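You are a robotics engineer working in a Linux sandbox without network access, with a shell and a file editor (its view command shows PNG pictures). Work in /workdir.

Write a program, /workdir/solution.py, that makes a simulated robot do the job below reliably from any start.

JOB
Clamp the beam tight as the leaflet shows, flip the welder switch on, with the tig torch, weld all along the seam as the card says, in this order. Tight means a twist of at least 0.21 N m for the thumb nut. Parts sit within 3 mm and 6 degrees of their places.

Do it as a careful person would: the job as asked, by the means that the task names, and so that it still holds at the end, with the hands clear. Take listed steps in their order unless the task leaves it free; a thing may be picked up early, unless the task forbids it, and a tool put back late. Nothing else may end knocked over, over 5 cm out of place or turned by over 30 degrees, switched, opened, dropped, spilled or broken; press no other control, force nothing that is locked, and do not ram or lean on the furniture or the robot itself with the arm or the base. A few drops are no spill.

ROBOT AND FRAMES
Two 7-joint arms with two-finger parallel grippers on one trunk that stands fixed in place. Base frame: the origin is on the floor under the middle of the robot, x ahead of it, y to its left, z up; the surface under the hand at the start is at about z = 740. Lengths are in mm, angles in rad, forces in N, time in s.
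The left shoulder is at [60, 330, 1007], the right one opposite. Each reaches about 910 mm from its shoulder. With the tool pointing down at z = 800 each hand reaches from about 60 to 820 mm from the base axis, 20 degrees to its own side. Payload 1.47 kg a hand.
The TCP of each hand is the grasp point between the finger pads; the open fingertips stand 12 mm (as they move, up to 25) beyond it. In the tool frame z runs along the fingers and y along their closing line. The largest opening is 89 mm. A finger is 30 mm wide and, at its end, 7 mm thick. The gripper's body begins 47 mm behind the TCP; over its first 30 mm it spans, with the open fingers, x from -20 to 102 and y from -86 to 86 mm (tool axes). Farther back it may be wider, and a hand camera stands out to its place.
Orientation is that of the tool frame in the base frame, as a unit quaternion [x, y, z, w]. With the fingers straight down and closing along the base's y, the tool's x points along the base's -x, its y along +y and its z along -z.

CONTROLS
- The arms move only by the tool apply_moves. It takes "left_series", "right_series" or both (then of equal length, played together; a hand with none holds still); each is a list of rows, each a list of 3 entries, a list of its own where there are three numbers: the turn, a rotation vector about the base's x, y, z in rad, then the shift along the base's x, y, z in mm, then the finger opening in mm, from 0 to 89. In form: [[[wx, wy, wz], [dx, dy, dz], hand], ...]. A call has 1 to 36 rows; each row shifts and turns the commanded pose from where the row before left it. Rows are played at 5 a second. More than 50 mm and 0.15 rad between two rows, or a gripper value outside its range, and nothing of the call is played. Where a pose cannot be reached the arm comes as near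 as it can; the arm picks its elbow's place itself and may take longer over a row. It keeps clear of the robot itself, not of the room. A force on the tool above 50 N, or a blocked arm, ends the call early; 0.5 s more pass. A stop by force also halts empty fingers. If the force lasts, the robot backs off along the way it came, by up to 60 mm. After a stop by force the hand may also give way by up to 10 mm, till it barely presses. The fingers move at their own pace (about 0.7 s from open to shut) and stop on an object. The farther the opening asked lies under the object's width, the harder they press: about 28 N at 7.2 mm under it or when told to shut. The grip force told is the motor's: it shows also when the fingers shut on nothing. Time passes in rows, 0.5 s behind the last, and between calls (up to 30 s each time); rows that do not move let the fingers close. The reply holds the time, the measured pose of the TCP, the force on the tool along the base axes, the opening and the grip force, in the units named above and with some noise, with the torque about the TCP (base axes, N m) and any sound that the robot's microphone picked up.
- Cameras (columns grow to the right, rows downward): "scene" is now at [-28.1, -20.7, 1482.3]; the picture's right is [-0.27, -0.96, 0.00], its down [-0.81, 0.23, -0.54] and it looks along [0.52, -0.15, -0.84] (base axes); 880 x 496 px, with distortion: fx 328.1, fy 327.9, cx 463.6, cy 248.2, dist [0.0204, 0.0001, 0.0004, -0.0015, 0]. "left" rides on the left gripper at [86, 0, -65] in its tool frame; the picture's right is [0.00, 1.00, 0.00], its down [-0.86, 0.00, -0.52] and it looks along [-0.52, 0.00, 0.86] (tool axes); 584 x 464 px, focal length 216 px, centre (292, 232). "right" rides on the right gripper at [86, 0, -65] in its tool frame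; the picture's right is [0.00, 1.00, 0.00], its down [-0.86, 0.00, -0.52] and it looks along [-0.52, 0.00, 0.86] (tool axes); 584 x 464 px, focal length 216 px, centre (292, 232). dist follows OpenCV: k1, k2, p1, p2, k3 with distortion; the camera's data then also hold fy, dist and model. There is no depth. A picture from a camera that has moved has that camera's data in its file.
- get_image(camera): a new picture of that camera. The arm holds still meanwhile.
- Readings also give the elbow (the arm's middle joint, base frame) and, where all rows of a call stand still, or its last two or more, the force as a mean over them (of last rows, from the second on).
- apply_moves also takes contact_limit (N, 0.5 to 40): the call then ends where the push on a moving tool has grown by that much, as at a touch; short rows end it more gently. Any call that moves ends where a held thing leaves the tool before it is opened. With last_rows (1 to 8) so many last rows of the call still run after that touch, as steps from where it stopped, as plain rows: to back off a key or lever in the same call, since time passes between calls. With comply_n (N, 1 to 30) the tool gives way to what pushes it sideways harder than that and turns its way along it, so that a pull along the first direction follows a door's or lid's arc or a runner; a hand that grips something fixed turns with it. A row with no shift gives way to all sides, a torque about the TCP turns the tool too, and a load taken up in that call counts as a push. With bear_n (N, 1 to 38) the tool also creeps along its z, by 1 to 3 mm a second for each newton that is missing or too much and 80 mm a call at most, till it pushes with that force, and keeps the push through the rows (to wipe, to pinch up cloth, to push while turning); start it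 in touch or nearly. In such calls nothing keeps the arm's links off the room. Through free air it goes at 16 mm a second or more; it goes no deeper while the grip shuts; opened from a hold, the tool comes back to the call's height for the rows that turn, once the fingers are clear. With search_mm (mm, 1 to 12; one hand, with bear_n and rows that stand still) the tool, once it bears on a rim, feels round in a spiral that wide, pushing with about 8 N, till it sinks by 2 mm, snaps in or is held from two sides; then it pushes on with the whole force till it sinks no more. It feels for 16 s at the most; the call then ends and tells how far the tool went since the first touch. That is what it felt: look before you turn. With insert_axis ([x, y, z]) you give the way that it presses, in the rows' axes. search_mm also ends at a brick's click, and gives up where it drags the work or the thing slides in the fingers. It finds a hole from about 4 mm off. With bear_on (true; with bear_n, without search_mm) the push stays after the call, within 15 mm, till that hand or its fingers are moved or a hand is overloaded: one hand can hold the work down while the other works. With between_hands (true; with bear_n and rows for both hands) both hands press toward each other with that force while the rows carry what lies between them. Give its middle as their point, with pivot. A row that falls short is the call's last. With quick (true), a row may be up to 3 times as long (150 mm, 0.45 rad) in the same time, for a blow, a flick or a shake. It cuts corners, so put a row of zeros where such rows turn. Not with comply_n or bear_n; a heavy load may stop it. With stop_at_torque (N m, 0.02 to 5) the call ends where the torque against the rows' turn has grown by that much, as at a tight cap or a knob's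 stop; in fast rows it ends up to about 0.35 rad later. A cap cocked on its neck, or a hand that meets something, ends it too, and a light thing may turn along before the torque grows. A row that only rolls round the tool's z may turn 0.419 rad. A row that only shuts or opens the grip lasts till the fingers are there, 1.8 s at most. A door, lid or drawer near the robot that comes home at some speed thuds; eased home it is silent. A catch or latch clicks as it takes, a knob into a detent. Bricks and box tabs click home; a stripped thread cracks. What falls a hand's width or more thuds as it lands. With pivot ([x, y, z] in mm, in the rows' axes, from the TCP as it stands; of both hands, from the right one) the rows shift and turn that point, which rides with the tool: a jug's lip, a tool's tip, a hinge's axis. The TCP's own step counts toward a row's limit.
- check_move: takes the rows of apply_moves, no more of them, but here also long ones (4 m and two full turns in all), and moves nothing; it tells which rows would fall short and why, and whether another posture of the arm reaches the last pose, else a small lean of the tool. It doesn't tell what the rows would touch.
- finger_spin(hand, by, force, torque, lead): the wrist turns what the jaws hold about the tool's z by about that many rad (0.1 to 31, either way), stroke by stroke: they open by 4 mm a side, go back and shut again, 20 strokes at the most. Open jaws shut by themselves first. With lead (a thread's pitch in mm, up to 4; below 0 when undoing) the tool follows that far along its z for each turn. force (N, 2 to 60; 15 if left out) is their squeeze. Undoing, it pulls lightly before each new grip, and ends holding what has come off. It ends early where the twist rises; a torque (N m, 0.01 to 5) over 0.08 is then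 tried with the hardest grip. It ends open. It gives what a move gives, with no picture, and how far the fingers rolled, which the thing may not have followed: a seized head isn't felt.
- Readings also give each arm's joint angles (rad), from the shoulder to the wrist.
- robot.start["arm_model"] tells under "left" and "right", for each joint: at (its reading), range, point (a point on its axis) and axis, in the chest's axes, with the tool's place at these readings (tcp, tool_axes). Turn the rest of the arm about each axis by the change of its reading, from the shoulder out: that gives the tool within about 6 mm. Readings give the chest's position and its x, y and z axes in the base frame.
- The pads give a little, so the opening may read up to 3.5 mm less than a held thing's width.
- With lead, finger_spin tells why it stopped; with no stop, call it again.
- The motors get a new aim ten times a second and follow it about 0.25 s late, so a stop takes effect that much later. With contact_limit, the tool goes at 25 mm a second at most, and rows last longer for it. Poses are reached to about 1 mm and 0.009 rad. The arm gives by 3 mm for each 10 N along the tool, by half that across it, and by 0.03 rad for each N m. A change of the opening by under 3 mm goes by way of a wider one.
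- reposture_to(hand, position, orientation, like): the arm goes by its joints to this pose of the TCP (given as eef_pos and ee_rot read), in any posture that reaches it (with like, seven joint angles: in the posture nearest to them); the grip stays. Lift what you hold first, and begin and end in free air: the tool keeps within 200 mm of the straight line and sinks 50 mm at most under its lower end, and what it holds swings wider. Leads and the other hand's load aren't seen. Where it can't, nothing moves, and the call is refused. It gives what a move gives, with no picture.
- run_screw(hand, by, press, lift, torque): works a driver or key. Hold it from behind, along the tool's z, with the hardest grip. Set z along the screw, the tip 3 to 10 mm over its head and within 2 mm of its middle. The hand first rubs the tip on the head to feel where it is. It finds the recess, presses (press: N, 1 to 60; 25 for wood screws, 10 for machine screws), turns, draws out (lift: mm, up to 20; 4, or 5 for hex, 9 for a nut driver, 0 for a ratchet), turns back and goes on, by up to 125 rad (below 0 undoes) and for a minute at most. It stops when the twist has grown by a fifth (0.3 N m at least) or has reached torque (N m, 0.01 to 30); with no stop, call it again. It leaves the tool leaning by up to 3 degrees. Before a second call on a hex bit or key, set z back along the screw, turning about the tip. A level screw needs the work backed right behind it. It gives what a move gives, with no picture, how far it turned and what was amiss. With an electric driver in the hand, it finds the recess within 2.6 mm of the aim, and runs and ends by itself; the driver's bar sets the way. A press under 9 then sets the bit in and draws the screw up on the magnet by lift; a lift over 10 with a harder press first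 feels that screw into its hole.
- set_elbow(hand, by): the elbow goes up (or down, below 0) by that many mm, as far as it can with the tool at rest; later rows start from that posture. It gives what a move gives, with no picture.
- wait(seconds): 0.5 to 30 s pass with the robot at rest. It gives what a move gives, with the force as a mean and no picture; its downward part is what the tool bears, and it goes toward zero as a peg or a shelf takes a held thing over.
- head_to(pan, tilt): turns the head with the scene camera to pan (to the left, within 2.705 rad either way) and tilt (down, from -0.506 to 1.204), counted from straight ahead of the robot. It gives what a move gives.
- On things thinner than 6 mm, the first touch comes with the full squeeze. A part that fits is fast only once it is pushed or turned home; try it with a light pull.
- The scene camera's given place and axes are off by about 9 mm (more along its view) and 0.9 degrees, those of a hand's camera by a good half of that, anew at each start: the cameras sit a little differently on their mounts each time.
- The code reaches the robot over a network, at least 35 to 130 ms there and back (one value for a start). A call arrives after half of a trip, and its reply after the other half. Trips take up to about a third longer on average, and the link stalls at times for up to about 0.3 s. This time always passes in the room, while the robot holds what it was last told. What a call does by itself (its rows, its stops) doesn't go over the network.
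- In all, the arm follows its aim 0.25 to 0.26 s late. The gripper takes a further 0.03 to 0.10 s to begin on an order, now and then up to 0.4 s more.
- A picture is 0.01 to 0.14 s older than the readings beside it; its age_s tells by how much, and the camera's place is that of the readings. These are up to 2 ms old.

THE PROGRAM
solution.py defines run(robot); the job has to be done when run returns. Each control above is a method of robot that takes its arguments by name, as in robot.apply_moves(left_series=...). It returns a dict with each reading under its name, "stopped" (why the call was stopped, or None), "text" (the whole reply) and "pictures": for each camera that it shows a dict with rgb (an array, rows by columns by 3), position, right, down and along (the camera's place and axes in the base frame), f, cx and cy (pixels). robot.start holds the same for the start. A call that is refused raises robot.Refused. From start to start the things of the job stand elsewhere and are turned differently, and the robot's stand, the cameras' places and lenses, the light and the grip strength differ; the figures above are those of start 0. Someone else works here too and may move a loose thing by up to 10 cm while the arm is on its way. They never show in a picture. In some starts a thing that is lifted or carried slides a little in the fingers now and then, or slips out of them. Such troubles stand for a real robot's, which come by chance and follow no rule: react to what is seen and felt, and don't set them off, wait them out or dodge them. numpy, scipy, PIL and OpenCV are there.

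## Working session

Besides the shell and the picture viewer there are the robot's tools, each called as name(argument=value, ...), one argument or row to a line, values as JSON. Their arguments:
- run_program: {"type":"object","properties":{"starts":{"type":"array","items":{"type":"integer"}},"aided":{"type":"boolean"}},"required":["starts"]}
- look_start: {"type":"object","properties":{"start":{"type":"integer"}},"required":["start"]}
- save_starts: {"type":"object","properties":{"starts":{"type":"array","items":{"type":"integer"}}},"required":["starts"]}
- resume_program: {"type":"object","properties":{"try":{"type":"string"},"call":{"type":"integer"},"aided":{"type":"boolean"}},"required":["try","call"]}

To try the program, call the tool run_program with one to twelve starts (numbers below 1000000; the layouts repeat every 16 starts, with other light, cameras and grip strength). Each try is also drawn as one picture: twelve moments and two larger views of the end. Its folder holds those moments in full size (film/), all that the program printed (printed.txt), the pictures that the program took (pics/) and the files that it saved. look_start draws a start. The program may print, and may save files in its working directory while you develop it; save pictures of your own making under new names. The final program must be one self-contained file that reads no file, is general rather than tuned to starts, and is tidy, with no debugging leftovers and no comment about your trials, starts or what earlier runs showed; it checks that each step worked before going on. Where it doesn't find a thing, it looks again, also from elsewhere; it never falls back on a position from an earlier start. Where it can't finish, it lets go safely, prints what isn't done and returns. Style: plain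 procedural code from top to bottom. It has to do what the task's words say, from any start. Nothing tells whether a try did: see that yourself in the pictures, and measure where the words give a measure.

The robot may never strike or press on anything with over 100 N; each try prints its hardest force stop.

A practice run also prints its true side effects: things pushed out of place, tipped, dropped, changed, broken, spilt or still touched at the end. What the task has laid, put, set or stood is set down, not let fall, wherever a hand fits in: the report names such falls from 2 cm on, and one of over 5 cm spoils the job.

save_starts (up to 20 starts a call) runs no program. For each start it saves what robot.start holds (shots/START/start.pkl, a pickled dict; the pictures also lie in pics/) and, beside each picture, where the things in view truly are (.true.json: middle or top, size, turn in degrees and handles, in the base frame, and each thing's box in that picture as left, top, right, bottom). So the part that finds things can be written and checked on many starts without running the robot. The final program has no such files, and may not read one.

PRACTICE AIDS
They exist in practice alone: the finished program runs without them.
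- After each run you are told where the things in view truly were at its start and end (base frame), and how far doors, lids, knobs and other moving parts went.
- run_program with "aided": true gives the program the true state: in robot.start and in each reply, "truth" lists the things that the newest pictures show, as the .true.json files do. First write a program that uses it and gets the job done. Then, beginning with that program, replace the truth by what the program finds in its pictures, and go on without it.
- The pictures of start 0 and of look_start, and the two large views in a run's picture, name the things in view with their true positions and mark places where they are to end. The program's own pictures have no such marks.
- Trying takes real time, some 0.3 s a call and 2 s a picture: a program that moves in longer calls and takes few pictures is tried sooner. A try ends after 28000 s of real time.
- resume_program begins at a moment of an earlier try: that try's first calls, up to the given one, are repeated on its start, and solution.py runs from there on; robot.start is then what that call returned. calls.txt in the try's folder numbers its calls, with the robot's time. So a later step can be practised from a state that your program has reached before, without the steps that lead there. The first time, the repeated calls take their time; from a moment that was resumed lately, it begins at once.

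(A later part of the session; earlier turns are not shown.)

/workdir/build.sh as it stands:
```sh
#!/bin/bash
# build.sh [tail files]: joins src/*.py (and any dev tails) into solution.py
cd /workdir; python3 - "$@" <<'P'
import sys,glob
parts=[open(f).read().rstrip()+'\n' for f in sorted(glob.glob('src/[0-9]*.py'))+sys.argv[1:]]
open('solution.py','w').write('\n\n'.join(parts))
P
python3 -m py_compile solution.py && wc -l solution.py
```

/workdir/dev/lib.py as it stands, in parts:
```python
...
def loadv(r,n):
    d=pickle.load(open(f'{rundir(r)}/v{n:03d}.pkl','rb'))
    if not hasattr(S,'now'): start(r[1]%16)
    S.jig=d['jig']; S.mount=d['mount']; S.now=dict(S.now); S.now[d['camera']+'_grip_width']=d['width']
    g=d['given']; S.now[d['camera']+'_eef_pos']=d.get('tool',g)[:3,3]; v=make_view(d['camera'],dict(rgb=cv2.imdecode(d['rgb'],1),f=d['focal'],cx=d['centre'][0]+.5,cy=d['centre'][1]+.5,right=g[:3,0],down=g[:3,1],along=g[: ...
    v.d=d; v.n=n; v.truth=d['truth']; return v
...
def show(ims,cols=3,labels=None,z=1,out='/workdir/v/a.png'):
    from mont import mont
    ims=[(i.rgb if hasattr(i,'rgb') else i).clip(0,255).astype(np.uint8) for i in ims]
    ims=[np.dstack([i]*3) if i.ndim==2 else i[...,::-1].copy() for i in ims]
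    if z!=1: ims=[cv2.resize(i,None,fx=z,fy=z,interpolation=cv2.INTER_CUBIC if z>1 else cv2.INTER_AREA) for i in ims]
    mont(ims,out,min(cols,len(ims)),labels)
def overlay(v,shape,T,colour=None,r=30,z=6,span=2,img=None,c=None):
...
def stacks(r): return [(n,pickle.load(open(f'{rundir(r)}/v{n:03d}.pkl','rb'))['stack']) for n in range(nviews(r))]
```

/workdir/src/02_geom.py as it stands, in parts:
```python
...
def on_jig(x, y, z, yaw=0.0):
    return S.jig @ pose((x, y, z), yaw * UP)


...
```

run_program(
  starts=[0,1,2,4,6,9,10,11],
  aided=true,
)

```text
start 0: the program ran to its end; ended at 246 s after 150 calls; force stops 0; side effects: none; picture: runs/015_start0/film.png
truly, at the start (base frame, mm): long box tube middle [343.0, -246.0, 752.0], turned -88.0 degrees; run-off piece middle [309.0, 51.0, 752.0], turned -35.0 degrees; clamp strap middle [584.0, 103.0, 747.0], turned -168.0 degrees; long box tube middle [416.0, -294.0, 752.0], turned 89.0 degrees; run-off piece middle [616.0, 285.0, 752.0], turned -124.0 degrees; clamp strap middle [355.0, 271.0, 747.0], turned 71.0 degrees; thumb nut middle [346.0, 121.0, 748.0], turned 21.0 degrees; thumb nut middle [496.0, 119.0, 748.0], turned 22.0 degrees; welder switch middle [450.0, -660.0, 791.0], turned to 0.0 degrees (shut 0.0, open 90.0); tig torch middle [424.0, -545.0, 804.0], turned 0.0 degrees; beam jig middle [515.0, -220.0, 772.0], turned -90.0 degrees
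truly, at the end (base frame, mm): long box tube middle [342.0, -246.0, 752.0], turned -88.0 degrees; run-off piece middle [377.0, -121.0, 764.0], turned -34.0 degrees; clamp strap middle [584.0, 103.0, 747.0], turned -168.0 degrees; long box tube middle [417.0, -294.0, 752.0], turned 88.0 degrees; run-off piece middle [616.0, 285.0, 752.0], turned -124.0 degrees; clamp strap middle [355.0, 271.0, 747.0], turned 71.0 degrees; thumb nut middle [346.0, 121.0, 748.0], turned 21.0 degrees; thumb nut middle [496.0, 119.0, 748.0], turned 22.0 degrees; welder switch middle [450.0, -660.0, 791.0], turned to 0.0 degrees (shut 0.0, open 90.0); tig torch middle [424.0, -545.0, 804.0], turned 0.0 degrees; beam jig middle [515.0, -220.0, 772.0], turned -90.0 degrees; brass bush middle [420.0, 680.0, 747.0], turned -90.0 degrees
truly, parts that move: welder switch turns from 0 (shut) to 90 (open) degrees: 0 at the start, 0 to 0 on the way, 0 at the end
FAILED a run-off piece can't be found
END robot time 246.1 calls 150 views 33 real 244 wall 18:48:50

start 1: the program ran to its end; ended at 554 s after 371 calls; force stops 0; side effects: beam nut on the floor; picture: runs/015_start1/film.png
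truly, at the start (base frame, mm): long box tube middle [273.0, 175.0, 752.0], turned -91.0 degrees; run-off piece middle [352.0, 465.0, 752.0], turned -64.0 degrees; clamp strap middle [344.0, 576.0, 747.0], turned -122.0 degrees; long box tube middle [331.0, 206.0, 752.0], turned -87.0 degrees; run-off piece middle [307.0, 691.0, 752.0], turned 109.0 degrees; clamp strap middle [582.0, 717.0, 747.0], turned -119.0 degrees; thumb nut middle [457.0, 540.0, 748.0], turned -122.0 degrees; thumb nut middle [617.0, 469.0, 748.0], turned 167.0 degrees; welder switch middle [400.0, -210.0, 791.0], turned to 0.0 degrees (shut 0.0, open 90.0); tig torch middle [374.0, -95.0, 804.0], turned 0.0 degrees; beam jig middle [465.0, 230.0, 772.0], turned -90.0 degrees; tig lead middle [625.0, -126.0, 755.0]
truly, at the end (base frame, mm): long box tube middle [453.0, 230.0, 764.0], turned -90.0 degrees; run-off piece middle [465.0, 17.0, 764.0], turned 0.0 degrees; clamp strap middle [507.0, 230.0, 784.0], turned -90.0 degrees; long box tube middle [478.0, 231.0, 764.0], turned -90.0 degrees; run-off piece middle [465.0, 444.0, 764.0], turned -180.0 degrees; clamp strap middle [423.0, 230.0, 784.0], turned -90.0 degrees; thumb nut middle [507.0, 230.0, 807.0], turned 159.0 degrees; welder switch middle [400.0, -210.0, 791.0], turned to 0.0 degrees (shut 0.0, open 90.0); tig torch middle [374.0, -95.0, 804.0], turned 0.0 degrees; beam jig middle [465.0, 230.0, 772.0], turned -90.0 degrees
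truly, parts that move: welder switch turns from 0 (shut) to 90 (open) degrees: 0 at the start, 0 to 0 on the way, 0 at the end
FAILED a nut can't be found
END robot time 553.8 calls 371 views 62 real 492 wall 18:53:24

start 2: the program ran to its end; ended at 789 s after 427 calls; force stops 0; side effects: none; picture: runs/015_start2/film.png
truly, at the start (base frame, mm): long box tube middle [318.0, -35.0, 752.0], turned -89.0 degrees; run-off piece middle [469.0, 365.0, 752.0], turned -96.0 degrees; clamp strap middle [346.0, 251.0, 747.0], turned 42.0 degrees; long box tube middle [389.0, -62.0, 752.0], turned -86.0 degrees; run-off piece middle [562.0, 270.0, 752.0], turned 153.0 degrees; clamp strap middle [475.0, 232.0, 747.0], turned 132.0 degrees; thumb nut middle [709.0, -73.0, 748.0], turned -123.0 degrees; thumb nut middle [626.0, 237.0, 748.0], turned -151.0 degrees; welder switch middle [450.0, -510.0, 791.0], turned to 0.0 degrees (shut 0.0, open 90.0); tig torch middle [424.0, -395.0, 804.0], turned 0.0 degrees; beam jig middle [515.0, -70.0, 772.0], turned -90.0 degrees; tig lead middle [674.0, -426.0, 755.0]
truly, at the end (base frame, mm): long box tube middle [503.0, -69.0, 764.0], turned -90.0 degrees; run-off piece middle [515.0, 144.0, 764.0], turned -180.0 degrees; clamp strap middle [459.0, -38.0, 759.0], turned 90.0 degrees; long box tube middle [528.0, -69.0, 764.0], turned -90.0 degrees; run-off piece middle [515.0, -284.0, 764.0], turned -180.0 degrees; clamp strap middle [557.0, -71.0, 784.0], turned 90.0 degrees; thumb nut middle [709.0, -73.0, 748.0], turned -123.0 degrees; thumb nut middle [626.0, 237.0, 748.0], turned -151.0 degrees; welder switch middle [450.0, -510.0, 791.0], turned to 0.0 degrees (shut 0.0, open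 90.0); tig torch middle [424.0, -395.0, 804.0], turned 0.0 degrees; beam jig middle [515.0, -70.0, 772.0], turned -90.0 degrees; lock cap middle [355.0, 790.0, 748.0], turned -90.0 degrees; brass bush middle [420.0, 830.0, 747.0], turned -90.0 degrees
truly, parts that move: welder switch turns from 0 (shut) to 90 (open) degrees: 0 at the start, 0 to 0 on the way, 0 at the end
FAILED a strap won't go into its place
END robot time 788.9 calls 427 views 67 real 782 wall 18:58:13

start 4: the program ran to its end; ended at 318 s after 217 calls; force stops 0; side effects: none; picture: runs/015_start4/film.png
truly, at the start (base frame, mm): long box tube middle [256.0, 81.0, 752.0], turned -99.0 degrees; run-off piece middle [555.0, 526.0, 752.0], turned -40.0 degrees; clamp strap middle [632.0, 214.0, 747.0], turned -180.0 degrees; long box tube middle [344.0, 156.0, 752.0], turned -88.0 degrees; run-off piece middle [291.0, 455.0, 752.0], turned -88.0 degrees; clamp strap middle [334.0, 621.0, 747.0], turned -11.0 degrees; thumb nut middle [363.0, 542.0, 748.0], turned 24.0 degrees; thumb nut middle [407.0, 452.0, 748.0], turned -134.0 degrees; welder switch middle [400.0, -310.0, 791.0], turned to 0.0 degrees (shut 0.0, open 90.0); tig torch middle [374.0, -195.0, 804.0], turned 0.0 degrees; beam jig middle [465.0, 130.0, 772.0], turned -90.0 degrees
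truly, at the end (base frame, mm): long box tube middle [256.0, 81.0, 752.0], turned -99.0 degrees; run-off piece middle [466.0, -83.0, 764.0], turned 0.0 degrees; clamp strap middle [632.0, 214.0, 747.0], turned -180.0 degrees; long box tube middle [457.0, 135.0, 777.0], turned -89.0 degrees; run-off piece middle [465.0, 344.0, 764.0], turned -180.0 degrees; clamp strap middle [334.0, 621.0, 747.0], turned -11.0 degrees; thumb nut middle [363.0, 542.0, 748.0], turned 24.0 degrees; thumb nut middle [407.0, 452.0, 748.0], turned -134.0 degrees; welder switch middle [400.0, -310.0, 791.0], turned to 0.0 degrees (shut 0.0, open 90.0); tig torch middle [374.0, -195.0, 804.0], turned 0.0 degrees; beam jig middle [465.0, 130.0, 772.0], turned -90.0 degrees
truly, parts that move: welder switch turns from 0 (shut) to 90 (open) degrees: 0 at the start, 0 to 0 on the way, 0 at the end
FAILED a tube can't be found
END robot time 318.1 calls 217 views 43 real 301 wall 18:49:47

start 6: the program ran to its end; ended at 426 s after 278 calls; force stops 0; side effects: none; picture: runs/015_start6/film.png
truly, at the start (base frame, mm): long box tube middle [271.0, -44.0, 752.0], turned -96.0 degrees; run-off piece middle [541.0, 369.0, 752.0], turned -83.0 degrees; clamp strap middle [368.0, 301.0, 747.0], turned 137.0 degrees; long box tube middle [344.0, -2.0, 752.0], turned -93.0 degrees; run-off piece middle [345.0, 442.0, 752.0], turned 108.0 degrees; clamp strap middle [538.0, 294.0, 747.0], turned -39.0 degrees; thumb nut middle [344.0, 365.0, 748.0], turned -80.0 degrees; thumb nut middle [443.0, 377.0, 748.0], turned 73.0 degrees; welder switch middle [400.0, -460.0, 791.0], turned to 0.0 degrees (shut 0.0, open 90.0); tig torch middle [374.0, -345.0, 804.0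], turned 0.0 degrees; beam jig middle [465.0, -20.0, 772.0], turned -90.0 degrees
truly, at the end (base frame, mm): long box tube middle [452.0, -25.0, 781.0], turned -89.0 degrees; run-off piece middle [466.0, -233.0, 764.0], turned 180.0 degrees; clamp strap middle [368.0, 301.0, 747.0], turned 137.0 degrees; long box tube middle [478.0, -19.0, 764.0], turned -90.0 degrees; run-off piece middle [465.0, 194.0, 764.0], turned -180.0 degrees; clamp strap middle [538.0, 294.0, 747.0], turned -39.0 degrees; thumb nut middle [344.0, 365.0, 748.0], turned -80.0 degrees; thumb nut middle [443.0, 377.0, 748.0], turned 73.0 degrees; welder switch middle [400.0, -460.0, 791.0], turned to 0.0 degrees (shut 0.0, open 90.0); tig torch middle [374.0, -345.0, 804.0], turned 0.0 degrees; beam jig middle [465.0, -20.0, 772.0], turned -90.0 degrees; lock cap middle [305.0, 840.0, 748.0], turned -90.0 degrees; brass bush middle [370.0, 880.0, 747.0], turned -90.0 degrees; end plate middle [450.0, 845.0, 766.0], turned 0.0 degrees
truly, parts that move: welder switch turns from 0 (shut) to 90 (open) degrees: 0 at the start, 0 to 0 on the way, 0 at the end
FAILED a tube won't go into its place
END robot time 426.2 calls 278 views 45 real 380 wall 18:51:32

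start 9: the program ran to its end; ended at 435 s after 287 calls; force stops 0; side effects: none; picture: runs/015_start9/film.png
truly, at the start (base frame, mm): long box tube middle [375.0, -10.0, 752.0], turned -84.0 degrees; run-off piece middle [410.0, 260.0, 752.0], turned -163.0 degrees; clamp strap middle [531.0, 338.0, 747.0], turned 141.0 degrees; long box tube middle [455.0, 17.0, 752.0], turned -89.0 degrees; run-off piece middle [452.0, 505.0, 752.0], turned -167.0 degrees; clamp strap middle [463.0, 324.0, 747.0], turned -125.0 degrees; thumb nut middle [601.0, 345.0, 748.0], turned -1.0 degrees; thumb nut middle [581.0, 425.0, 748.0], turned -123.0 degrees; welder switch middle [500.0, -410.0, 791.0], turned to 0.0 degrees (shut 0.0, open 90.0); tig torch middle [474.0, -295.0, 804.0], turned 0.0 degrees; beam jig middle [565.0, 30.0, 772.0], turned -90.0 degrees
truly, at the end (base frame, mm): long box tube middle [549.0, 19.0, 781.0], turned -90.0 degrees; run-off piece middle [565.0, -183.0, 764.0], turned 180.0 degrees; clamp strap middle [531.0, 338.0, 747.0], turned 141.0 degrees; long box tube middle [578.0, 31.0, 764.0], turned -90.0 degrees; run-off piece middle [565.0, 244.0, 764.0], turned -180.0 degrees; clamp strap middle [463.0, 324.0, 747.0], turned -125.0 degrees; thumb nut middle [601.0, 345.0, 748.0], turned -1.0 degrees; thumb nut middle [581.0, 425.0, 748.0], turned -123.0 degrees; welder switch middle [500.0, -410.0, 791.0], turned to 0.0 degrees (shut 0.0, open 90.0); tig torch middle [474.0, -295.0, 804.0], turned 0.0 degrees; beam jig middle [565.0, 30.0, 772.0], turned -90.0 degrees; lock cap middle [405.0, 890.0, 748.0], turned -90.0 degrees
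truly, parts that move: welder switch turns from 0 (shut) to 90 (open) degrees: 0 at the start, 0 to 0 on the way, 0 at the end
FAILED a tube can't be found
END robot time 435.1 calls 287 views 46 real 380 wall 18:51:32

start 10: the program ran to its end; ended at 471 s after 310 calls; force stops 0; side effects: none; picture: runs/015_start10/film.png
truly, at the start (base frame, mm): long box tube middle [274.0, -21.0, 752.0], turned -84.0 degrees; run-off piece middle [447.0, 452.0, 752.0], turned -168.0 degrees; clamp strap middle [574.0, 266.0, 747.0], turned 159.0 degrees; long box tube middle [352.0, 56.0, 752.0], turned -87.0 degrees; run-off piece middle [259.0, 400.0, 752.0], turned -140.0 degrees; clamp strap middle [414.0, 360.0, 747.0], turned 134.0 degrees; thumb nut middle [543.0, 454.0, 748.0], turned 54.0 degrees; thumb nut middle [647.0, 102.0, 748.0], turned -61.0 degrees; welder switch middle [400.0, -410.0, 791.0], turned to 0.0 degrees (shut 0.0, open 90.0); tig torch middle [374.0, -295.0, 804.0], turned 0.0 degrees; beam jig middle [465.0, 30.0, 772.0], turned -90.0 degrees
truly, at the end (base frame, mm): long box tube middle [449.0, 29.0, 770.0], turned -90.0 degrees; run-off piece middle [465.0, -184.0, 764.0], turned -180.0 degrees; clamp strap middle [574.0, 266.0, 747.0], turned 159.0 degrees; long box tube middle [478.0, 30.0, 764.0], turned -90.0 degrees; run-off piece middle [465.0, 244.0, 764.0], turned -180.0 degrees; clamp strap middle [414.0, 360.0, 747.0], turned 134.0 degrees; thumb nut middle [543.0, 454.0, 748.0], turned 54.0 degrees; thumb nut middle [647.0, 102.0, 748.0], turned -61.0 degrees; welder switch middle [400.0, -410.0, 791.0], turned to 0.0 degrees (shut 0.0, open 90.0); tig torch middle [374.0, -295.0, 804.0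], turned 0.0 degrees; beam jig middle [465.0, 30.0, 772.0], turned -90.0 degrees; lock cap middle [305.0, 890.0, 748.0], turned -90.0 degrees
truly, parts that move: welder switch turns from 0 (shut) to 90 (open) degrees: 0 at the start, 0 to 0 on the way, 0 at the end
FAILED a tube won't go into its place
END robot time 470.5 calls 310 views 50 real 414 wall 18:51:39

start 11: the program ran to its end; ended at 596 s after 320 calls; force stops 0; side effects: none; picture: runs/015_start11/film.png
truly, at the start (base frame, mm): long box tube middle [702.0, 121.0, 752.0], turned 90.0 degrees; run-off piece middle [375.0, 178.0, 752.0], turned 78.0 degrees; clamp strap middle [366.0, 405.0, 747.0], turned 90.0 degrees; long box tube middle [437.0, 144.0, 752.0], turned -93.0 degrees; run-off piece middle [396.0, 514.0, 752.0], turned 120.0 degrees; clamp strap middle [473.0, 479.0, 747.0], turned 76.0 degrees; thumb nut middle [467.0, 575.0, 748.0], turned -46.0 degrees; thumb nut middle [590.0, 436.0, 748.0], turned 118.0 degrees; welder switch middle [500.0, -310.0, 791.0], turned to 0.0 degrees (shut 0.0, open 90.0); tig torch middle [474.0, -195.0, 804.0], turned 0.0 degrees; beam jig middle [565.0, 130.0, 772.0], turned -90.0 degrees
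truly, at the end (base frame, mm): 
truly, parts that move: welder switch turns from 0 (shut) to 90 (open) degrees: 0 at the start, 0 to 0 on the way, 0 at the end
FAILED a strap won't go into its place
END robot time 595.5 calls 320 views 55 real 615 wall 18:55:01
```

```bash
cd /workdir && for s in 0 1 2 4 6 9 10 11; do echo "== $s"; dev/lg 15 $s 130 | grep -E "DROP|find_again|-> False|left the" | grep -v "carry" | awk '!seen[$2 $3 $4 $5]++ || /DROP/' | tail -14; done
```

```text
== 0
 112.0   DROP run-off piece 6 18 <-80.0 -25.0 64.5|166.0 -0.1 0.0>
 121.6  find_again {run-off piece <-141.1 102.0 12.5|144.1>} -> None 
 130.9  take  -> False 
== 1
 158.5  find_again {run-off piece <-106.7 382.3 12.5|130.3>} -> None 
 199.6   DROP tube 2 5 <11.7 0.6 67.5|90.2 -0.3 -0.1>
 212.2  find_again {tube <-136.0 -16.8 12.5|-88.2>} -> None 
 261.5   DROP tube 3 7 <-12.1 -0.1 87.2|89.7 -0.3 0.1>
 274.1  find_again {tube <-101.3 -19.0 12.5|88.8>} -> None 
 329.4   DROP strap 0 13 <-59.0 213.5 55.3|160.9 -0.0 0.3>
 338.8  find_again {strap <-120.3 346.1 7.0|-32.6>} -> None 
 380.2   DROP strap 15 18 <-41.6 -0.0 82.9|179.8 -0.0 -0.3>
 389.5  find_again {strap <-21.7 54.4 44.0|-3.9>} -> None 
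 426.5   DROP nut 4 9 <41.4 0.3 84.9|-120.1 0.1 0.2>
 436.7  find_again {nut <111.2 119.0 8.5|0.0>} -> None 
 441.8  take  -> False 
 449.3  find_again {nut <99.9 186.8 8.5|0.0>} -> None 
 485.0   DROP nut 10 11 <-40.6 -0.5 84.2|-179.9 0.4 -0.0>
== 2
 345.6  find_again {tube <-182.7 30.3 12.5|-88.6>} -> None 
 355.0   #227 r1 the held thing left the tool F [0.1, 0.0, 0.3] T [-0.01, 0.02, 0.0] w 0.0 at [-181.47    4.94   77.1 ] q [ 0.79  
 367.0  find_again {tube <-181.7 31.9 12.5|-88.7>} -> None 
 422.5   DROP strap 0 11 <-2.4 166.2 54.1|-157.0 0.0 -0.3>
 432.5  find_again {strap <-38.7 299.7 7.0|43.4>} -> None 
 475.9   DROP strap 11 12 <-41.6 1.5 83.8|179.8 0.2 0.0>
 485.1  find_again {strap <-56.2 32.0 19.0|0.2>} -> None 
 515.9   close_on  -> False 
 527.7  find_again {strap <-55.9 31.7 19.0|0.5>} -> None 
 569.7  find_again {strap <-56.1 31.7 19.0|0.4>} -> None 
 612.6  find_again {strap <-56.1 31.5 19.0|0.3>} -> None 
 655.4  find_again {strap <-55.9 31.5 19.0|0.4>} -> None 
 699.3  find_again {strap <-55.9 31.6 19.0|0.6>} -> None 
 783.5  find_again {strap <-56.0 31.8 19.0|0.4>} -> None 
== 4
  98.6   DROP run-off piece 20 21 <0.7 -211.9 50.7|179.8 -0.0 -0.1>
 108.0  find_again {run-off piece <-1.9 -182.9 24.5|35.4>} -> None (cpu 1.7)
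 152.0   DROP run-off piece 5 16 <-62.6 257.3 53.0|-145.9 5.5 -0.8>
 161.8  find_again {run-off piece <-114.9 289.9 12.5|62.4>} -> None 
 203.9   DROP tube 4 5 <13.5 -0.2 66.3|90.3 0.0 0.1>
 216.1  find_again {tube <-219.0 81.0 12.5|-89.8>} -> None 
 223.7   close_on  -> False 
 223.7  take  -> False 
 233.7  find_again {tube <-254.2 -140.4 12.5|90.0>} -> None 
== 6
 182.6  find_again {run-off piece <-30.3 270.0 12.5|168.7>} -> None (cpu 1.6)
 222.6   DROP tube 0 5 <12.6 -0.3 68.4|90.0 0.1 -0.2>
 235.7  find_again {tube <-124.2 18.6 12.5|86.7>} -> None 
 285.5   DROP tube 6 7 <-12.6 -0.6 87.0|89.8 0.1 0.2>
 297.8  find_again {tube <-12.8 -3.8 24.5|89.7>} -> None 
 306.1   close_on  -> False 
 306.1  take  -> False 
 316.4  find_again {tube <-13.2 -6.1 24.5|89.7>} -> None 
 333.6  find_again {tube <-14.3 -7.3 24.5|89.5>} -> None 
 350.7  find_again {tube <-14.0 -2.6 24.5|89.6>} -> None 
 368.6  find_again {tube <-14.1 -1.2 24.5|-90.3>} -> None 
 386.5  find_again {tube <-14.0 -2.0 24.5|-90.4>} -> None 
 403.7  find_again {tube <-14.0 -2.2 24.5|-90.5>} -> None 
 421.2  find_again {tube <-14.1 -2.1 24.5|-90.4>} -> None 
== 9
 112.6   DROP run-off piece 14 16 <-2.2 -212.3 47.9|-179.9 0.2 0.1>
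 121.8  find_again {run-off piece <-20.6 -159.8 24.5|0.6>} -> None 
 173.6   DROP run-off piece 2 10 <-33.9 289.9 48.4|-175.9 0.0 -0.3>
 183.0  find_again {run-off piece <-85.4 419.8 12.5|12.1>} -> None 
 229.8   DROP tube 0 5 <12.5 1.6 64.9|89.9>
 242.3  find_again {tube <-108.6 -13.2 12.5|-89.1>} -> None 
 293.1   DROP tube 5 6 <-10.8 -0.6 88.5|90.1 0.0 0.1>
 325.7  find_again {tube <205.0 329.6 12.5|-88.3>} -> None (cpu 2.6)
 337.2   close_on  -> False 
 337.2  take  -> False 
== 10
 241.2  find_again {tube <-74.9 51.5 12.5|-89.0>} -> None 
 256.0   balanced  -> False 
 256.0  seat  -> False 
 266.9   #177 r3 the held thing left the tool F [-1.1, -0.3, -0.1] T [0.01, 0.02, 0.02] w 31.9 at [-74.76  80.73  61.6 ] q [ 0.48 
 277.6  find_again {tube <-118.3 24.2 12.5|86.7>} -> None 
 328.3   DROP tube 7 7 <-12.3 -0.3 85.8|89.9 0.0 -0.2>
 340.6  find_again {tube <-22.5 8.2 24.5|-90.0>} -> None 
 358.4  find_again {tube <-22.6 8.2 24.5|-90.0>} -> None 
 375.6  find_again {tube <-22.5 7.8 24.5|-90.0>} -> None 
 394.5  find_again {tube <-22.5 8.3 24.5|-90.1>} -> None 
 412.3  find_again {tube <-22.4 8.0 24.5|-90.1>} -> None 
 430.0  find_again {tube <-22.5 8.1 24.5|-90.1>} -> None 
 447.8  find_again {tube <-22.4 7.2 24.5|-90.1>} -> None 
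 465.7  find_again {tube <-22.5 8.0 24.5|-90.0>} -> None 
== 11
 218.9   DROP tube 5 5 <12.3 0.5 88.0|90.1 -0.0 -0.0>
 231.3  find_again {tube <10.7 1.1 24.5|-90.6>} -> None 
 276.6   DROP tube 2 4 <-12.0 -0.5 87.8|89.8 0.2 0.0>
 288.4  find_again {tube <-123.5 8.9 12.5|-89.9>} -> None 
 343.5   DROP strap 12 13 <42.6 2.0 84.2|-179.9 -0.2 -0.2>
 352.4  find_again {strap <38.1 31.2 19.0|32.2>} -> None 
 377.2  take  -> False 
 384.9  find_again {strap <38.6 29.3 19.0|34.9>} -> None 
 423.8  find_again {strap <38.4 29.1 19.0|36.8>} -> None 
 457.2  find_again {strap <38.0 28.7 19.0|37.1>} -> None 
 490.7  find_again {strap <38.3 29.0 19.0|36.9>} -> None 
 523.7  find_again {strap <39.0 29.5 19.0|36.5>} -> None 
 557.4  find_again {strap <38.9 29.3 19.0|36.8>} -> None 
 591.0  find_again {strap <38.5 28.8 19.0|37.1>} -> None 
```

```bash
cd /workdir/dev && cat > dv.py <<'E'
from lib import *
# dv.py run [(start,time,(x,y))...]: first two find_again views after that time, cropped round the place
run=int(sys.argv[1]); ims=[];lab=[]; r=int(sys.argv[3]) if len(sys.argv)>3 else 70
for s,t,p in eval(sys.argv[2]):
    k=0
    for n,st in stacks((run,s)):
        if 'find_again' in st:
            v=loadv((run,s),n)
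            if v.d['time']>t and k<2:
                k+=1; ims.append(overlay(v,None,on_jig(*p,20),r=r,z=max(1,round(190/r)))); lab.append('%d v%d'%(s,n))
show(ims,4,lab)
E
python3 dv.py 15 '[(0,112,(-140,100)),(2,476,(-56,32)),(4,204,(0,0)),(6,285,(0,0)),(10,328,(0,0)),(11,343,(38,30))]' 62
```

```text
(no output)
```

View /workdir/v/a.png

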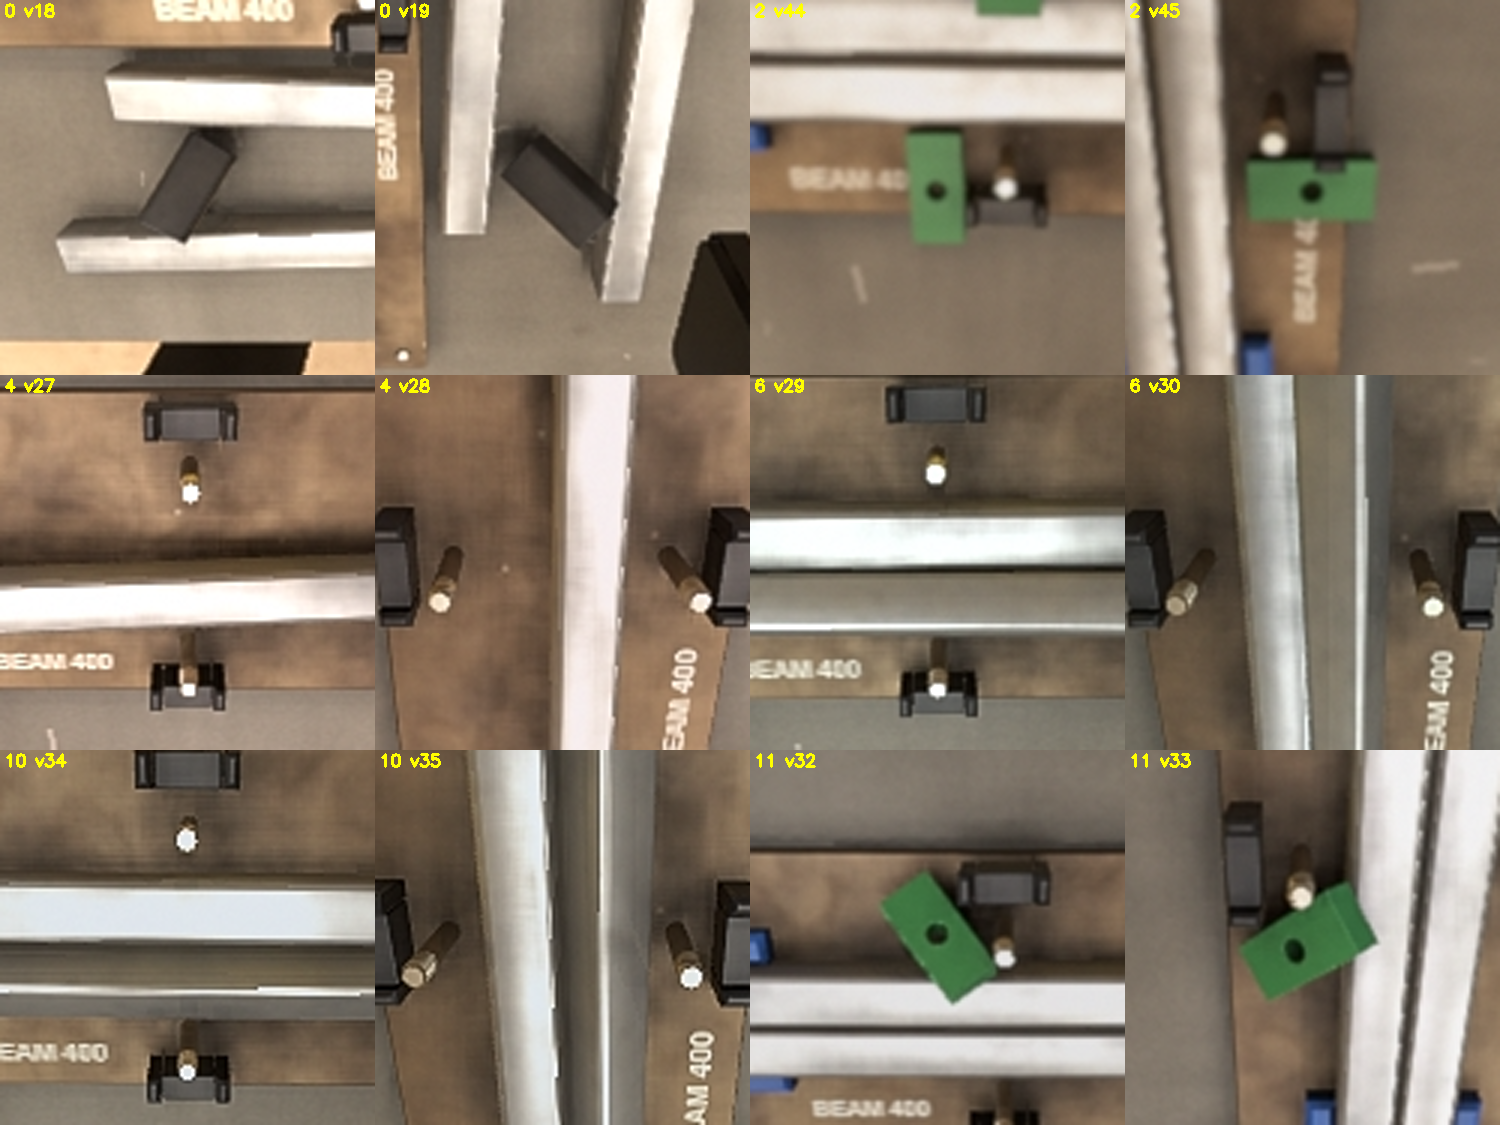

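```bash
cd /workdir && dev/lg 15 2 170 | awk '$1>484 && $1<615'; echo; dev/lg 15 11 170 | awk '$1>351 && $1<460'; echo;  dev/lg 15 10 170 | awk '$1>222 && $1<280'
```

```text
 485.1  find_again {strap <-56.2 32.0 19.0|0.2>} -> None 
 485.1  plan_next_move {strap <-56.2 32.0 19.0|0.2>} <-42.0 0.0 44.0|0.0> ->  (cpu 21.1)
 514.7    #320 r5 CONTACT F [-0.1, -0.2, 2.9] T [-0.02, -0.01, 0.02] w 46.4 at [-70.97  30.54  60.9 ]
 515.9   close_on  -> False 
 515.9  take  -> False 
 527.7  find_again {strap <-55.9 31.7 19.0|0.5>} -> None 
 527.7  plan_next_move {strap <-55.9 31.7 19.0|0.5>} <-42.0 0.0 44.0|0.0> ->  (cpu 20.9)
 557.0    #336 r6 CONTACT F [-0.5, 1.3, 0.6] T [0.01, 0.0, 0.01] w 46.0 at [-70.37  30.94  61.  ]
 558.2   close_on  -> False 
 558.2  take  -> False 
 569.7  find_again {strap <-56.1 31.7 19.0|0.4>} -> None 
 569.7  plan_next_move {strap <-56.1 31.7 19.0|0.4>} <-42.0 0.0 44.0|0.0> ->  (cpu 21.2)
 599.3    #352 r5 CONTACT F [0.0, 0.8, 2.1] T [-0.02, -0.03, -0.02] w 46.1 at [-70.27  31.44  61.1 ]
 600.6   close_on  -> False 
 600.6  take  -> False 
 612.6  find_again {strap <-56.1 31.5 19.0|0.3>} -> None 
 612.6  plan_next_move {strap <-56.1 31.5 19.0|0.3>} <-42.0 0.0 44.0|0.0> ->  (cpu 21.5)

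 352.4  find_again {strap <38.1 31.2 19.0|32.2>} -> None 
 352.4  plan_next_move {strap <38.1 31.2 19.0|32.2>} <42.0 0.0 44.0|0.0> ->  (cpu 11.6)
 377.2  take  -> False 
 384.9  find_again {strap <38.6 29.3 19.0|34.9>} -> None 
 384.9  plan_next_move {strap <38.6 29.3 19.0|34.9>} <42.0 0.0 44.0|0.0> ->  (cpu 19.3)
 416.3  take  -> False 
 423.8  find_again {strap <38.4 29.1 19.0|36.8>} -> None 
 423.8  plan_next_move {strap <38.4 29.1 19.0|36.8>} <42.0 0.0 44.0|0.0> ->  (cpu 19.0)
 449.7  take  -> False 
 457.2  find_again {strap <38.0 28.7 19.0|37.1>} -> None 
 457.2  plan_next_move {strap <38.0 28.7 19.0|37.1>} <42.0 0.0 44.0|0.0> ->  (cpu 19.2)

 223.0   close_on  -> True 
 223.0  take  -> True 
 229.0   DROP tube 2 5 <14.6 0.7 66.5|89.8 -0.2 -0.1>
 229.0  carry  <13.0 0.0 24.5|90.0> -> False 
 231.4  put_back  -> None 
 241.2  find_again {tube <-74.9 51.5 12.5|-89.0>} -> None 
 241.2  plan_next_move {tube <-74.9 51.5 12.5|-89.0>} <13.0 0.0 24.5|90.0> ->  
 248.2   close_on  -> True 
 248.2  take  -> True 
 251.6  carry  <13.0 0.0 24.5|90.0> -> True 
 256.0   balanced  -> False 
 256.0  seat  -> False 
 258.2   carry  <-74.9 51.5 12.5|91.0> -> True 
 264.7   #175 r29 CONTACT F [0.4, -0.1, -3.1] T [0.14, 0.0, 0.0] w 24.1 at [-75.16  77.03  40.6 ]
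 266.9   #177 r3 the held thing left the tool F [-1.1, -0.3, -0.1] T [0.01, 0.02, 0.02] w 31.9 at [-74.76  80.73  61.6 ] q [ 0.48  0.03  0.07  2.58  0.34  0.45 -1.3 ]
 266.9  put_back  -> None 
 277.6  find_again {tube <-118.3 24.2 12.5|86.7>} -> None 
 277.6  plan_next_move {tube <-118.3 24.2 12.5|86.7>} <13.0 0.0 24.5|90.0> ->  
```

```bash
cd /workdir && ./build.sh dev/log.py
```

```text
1533 solution.py
```

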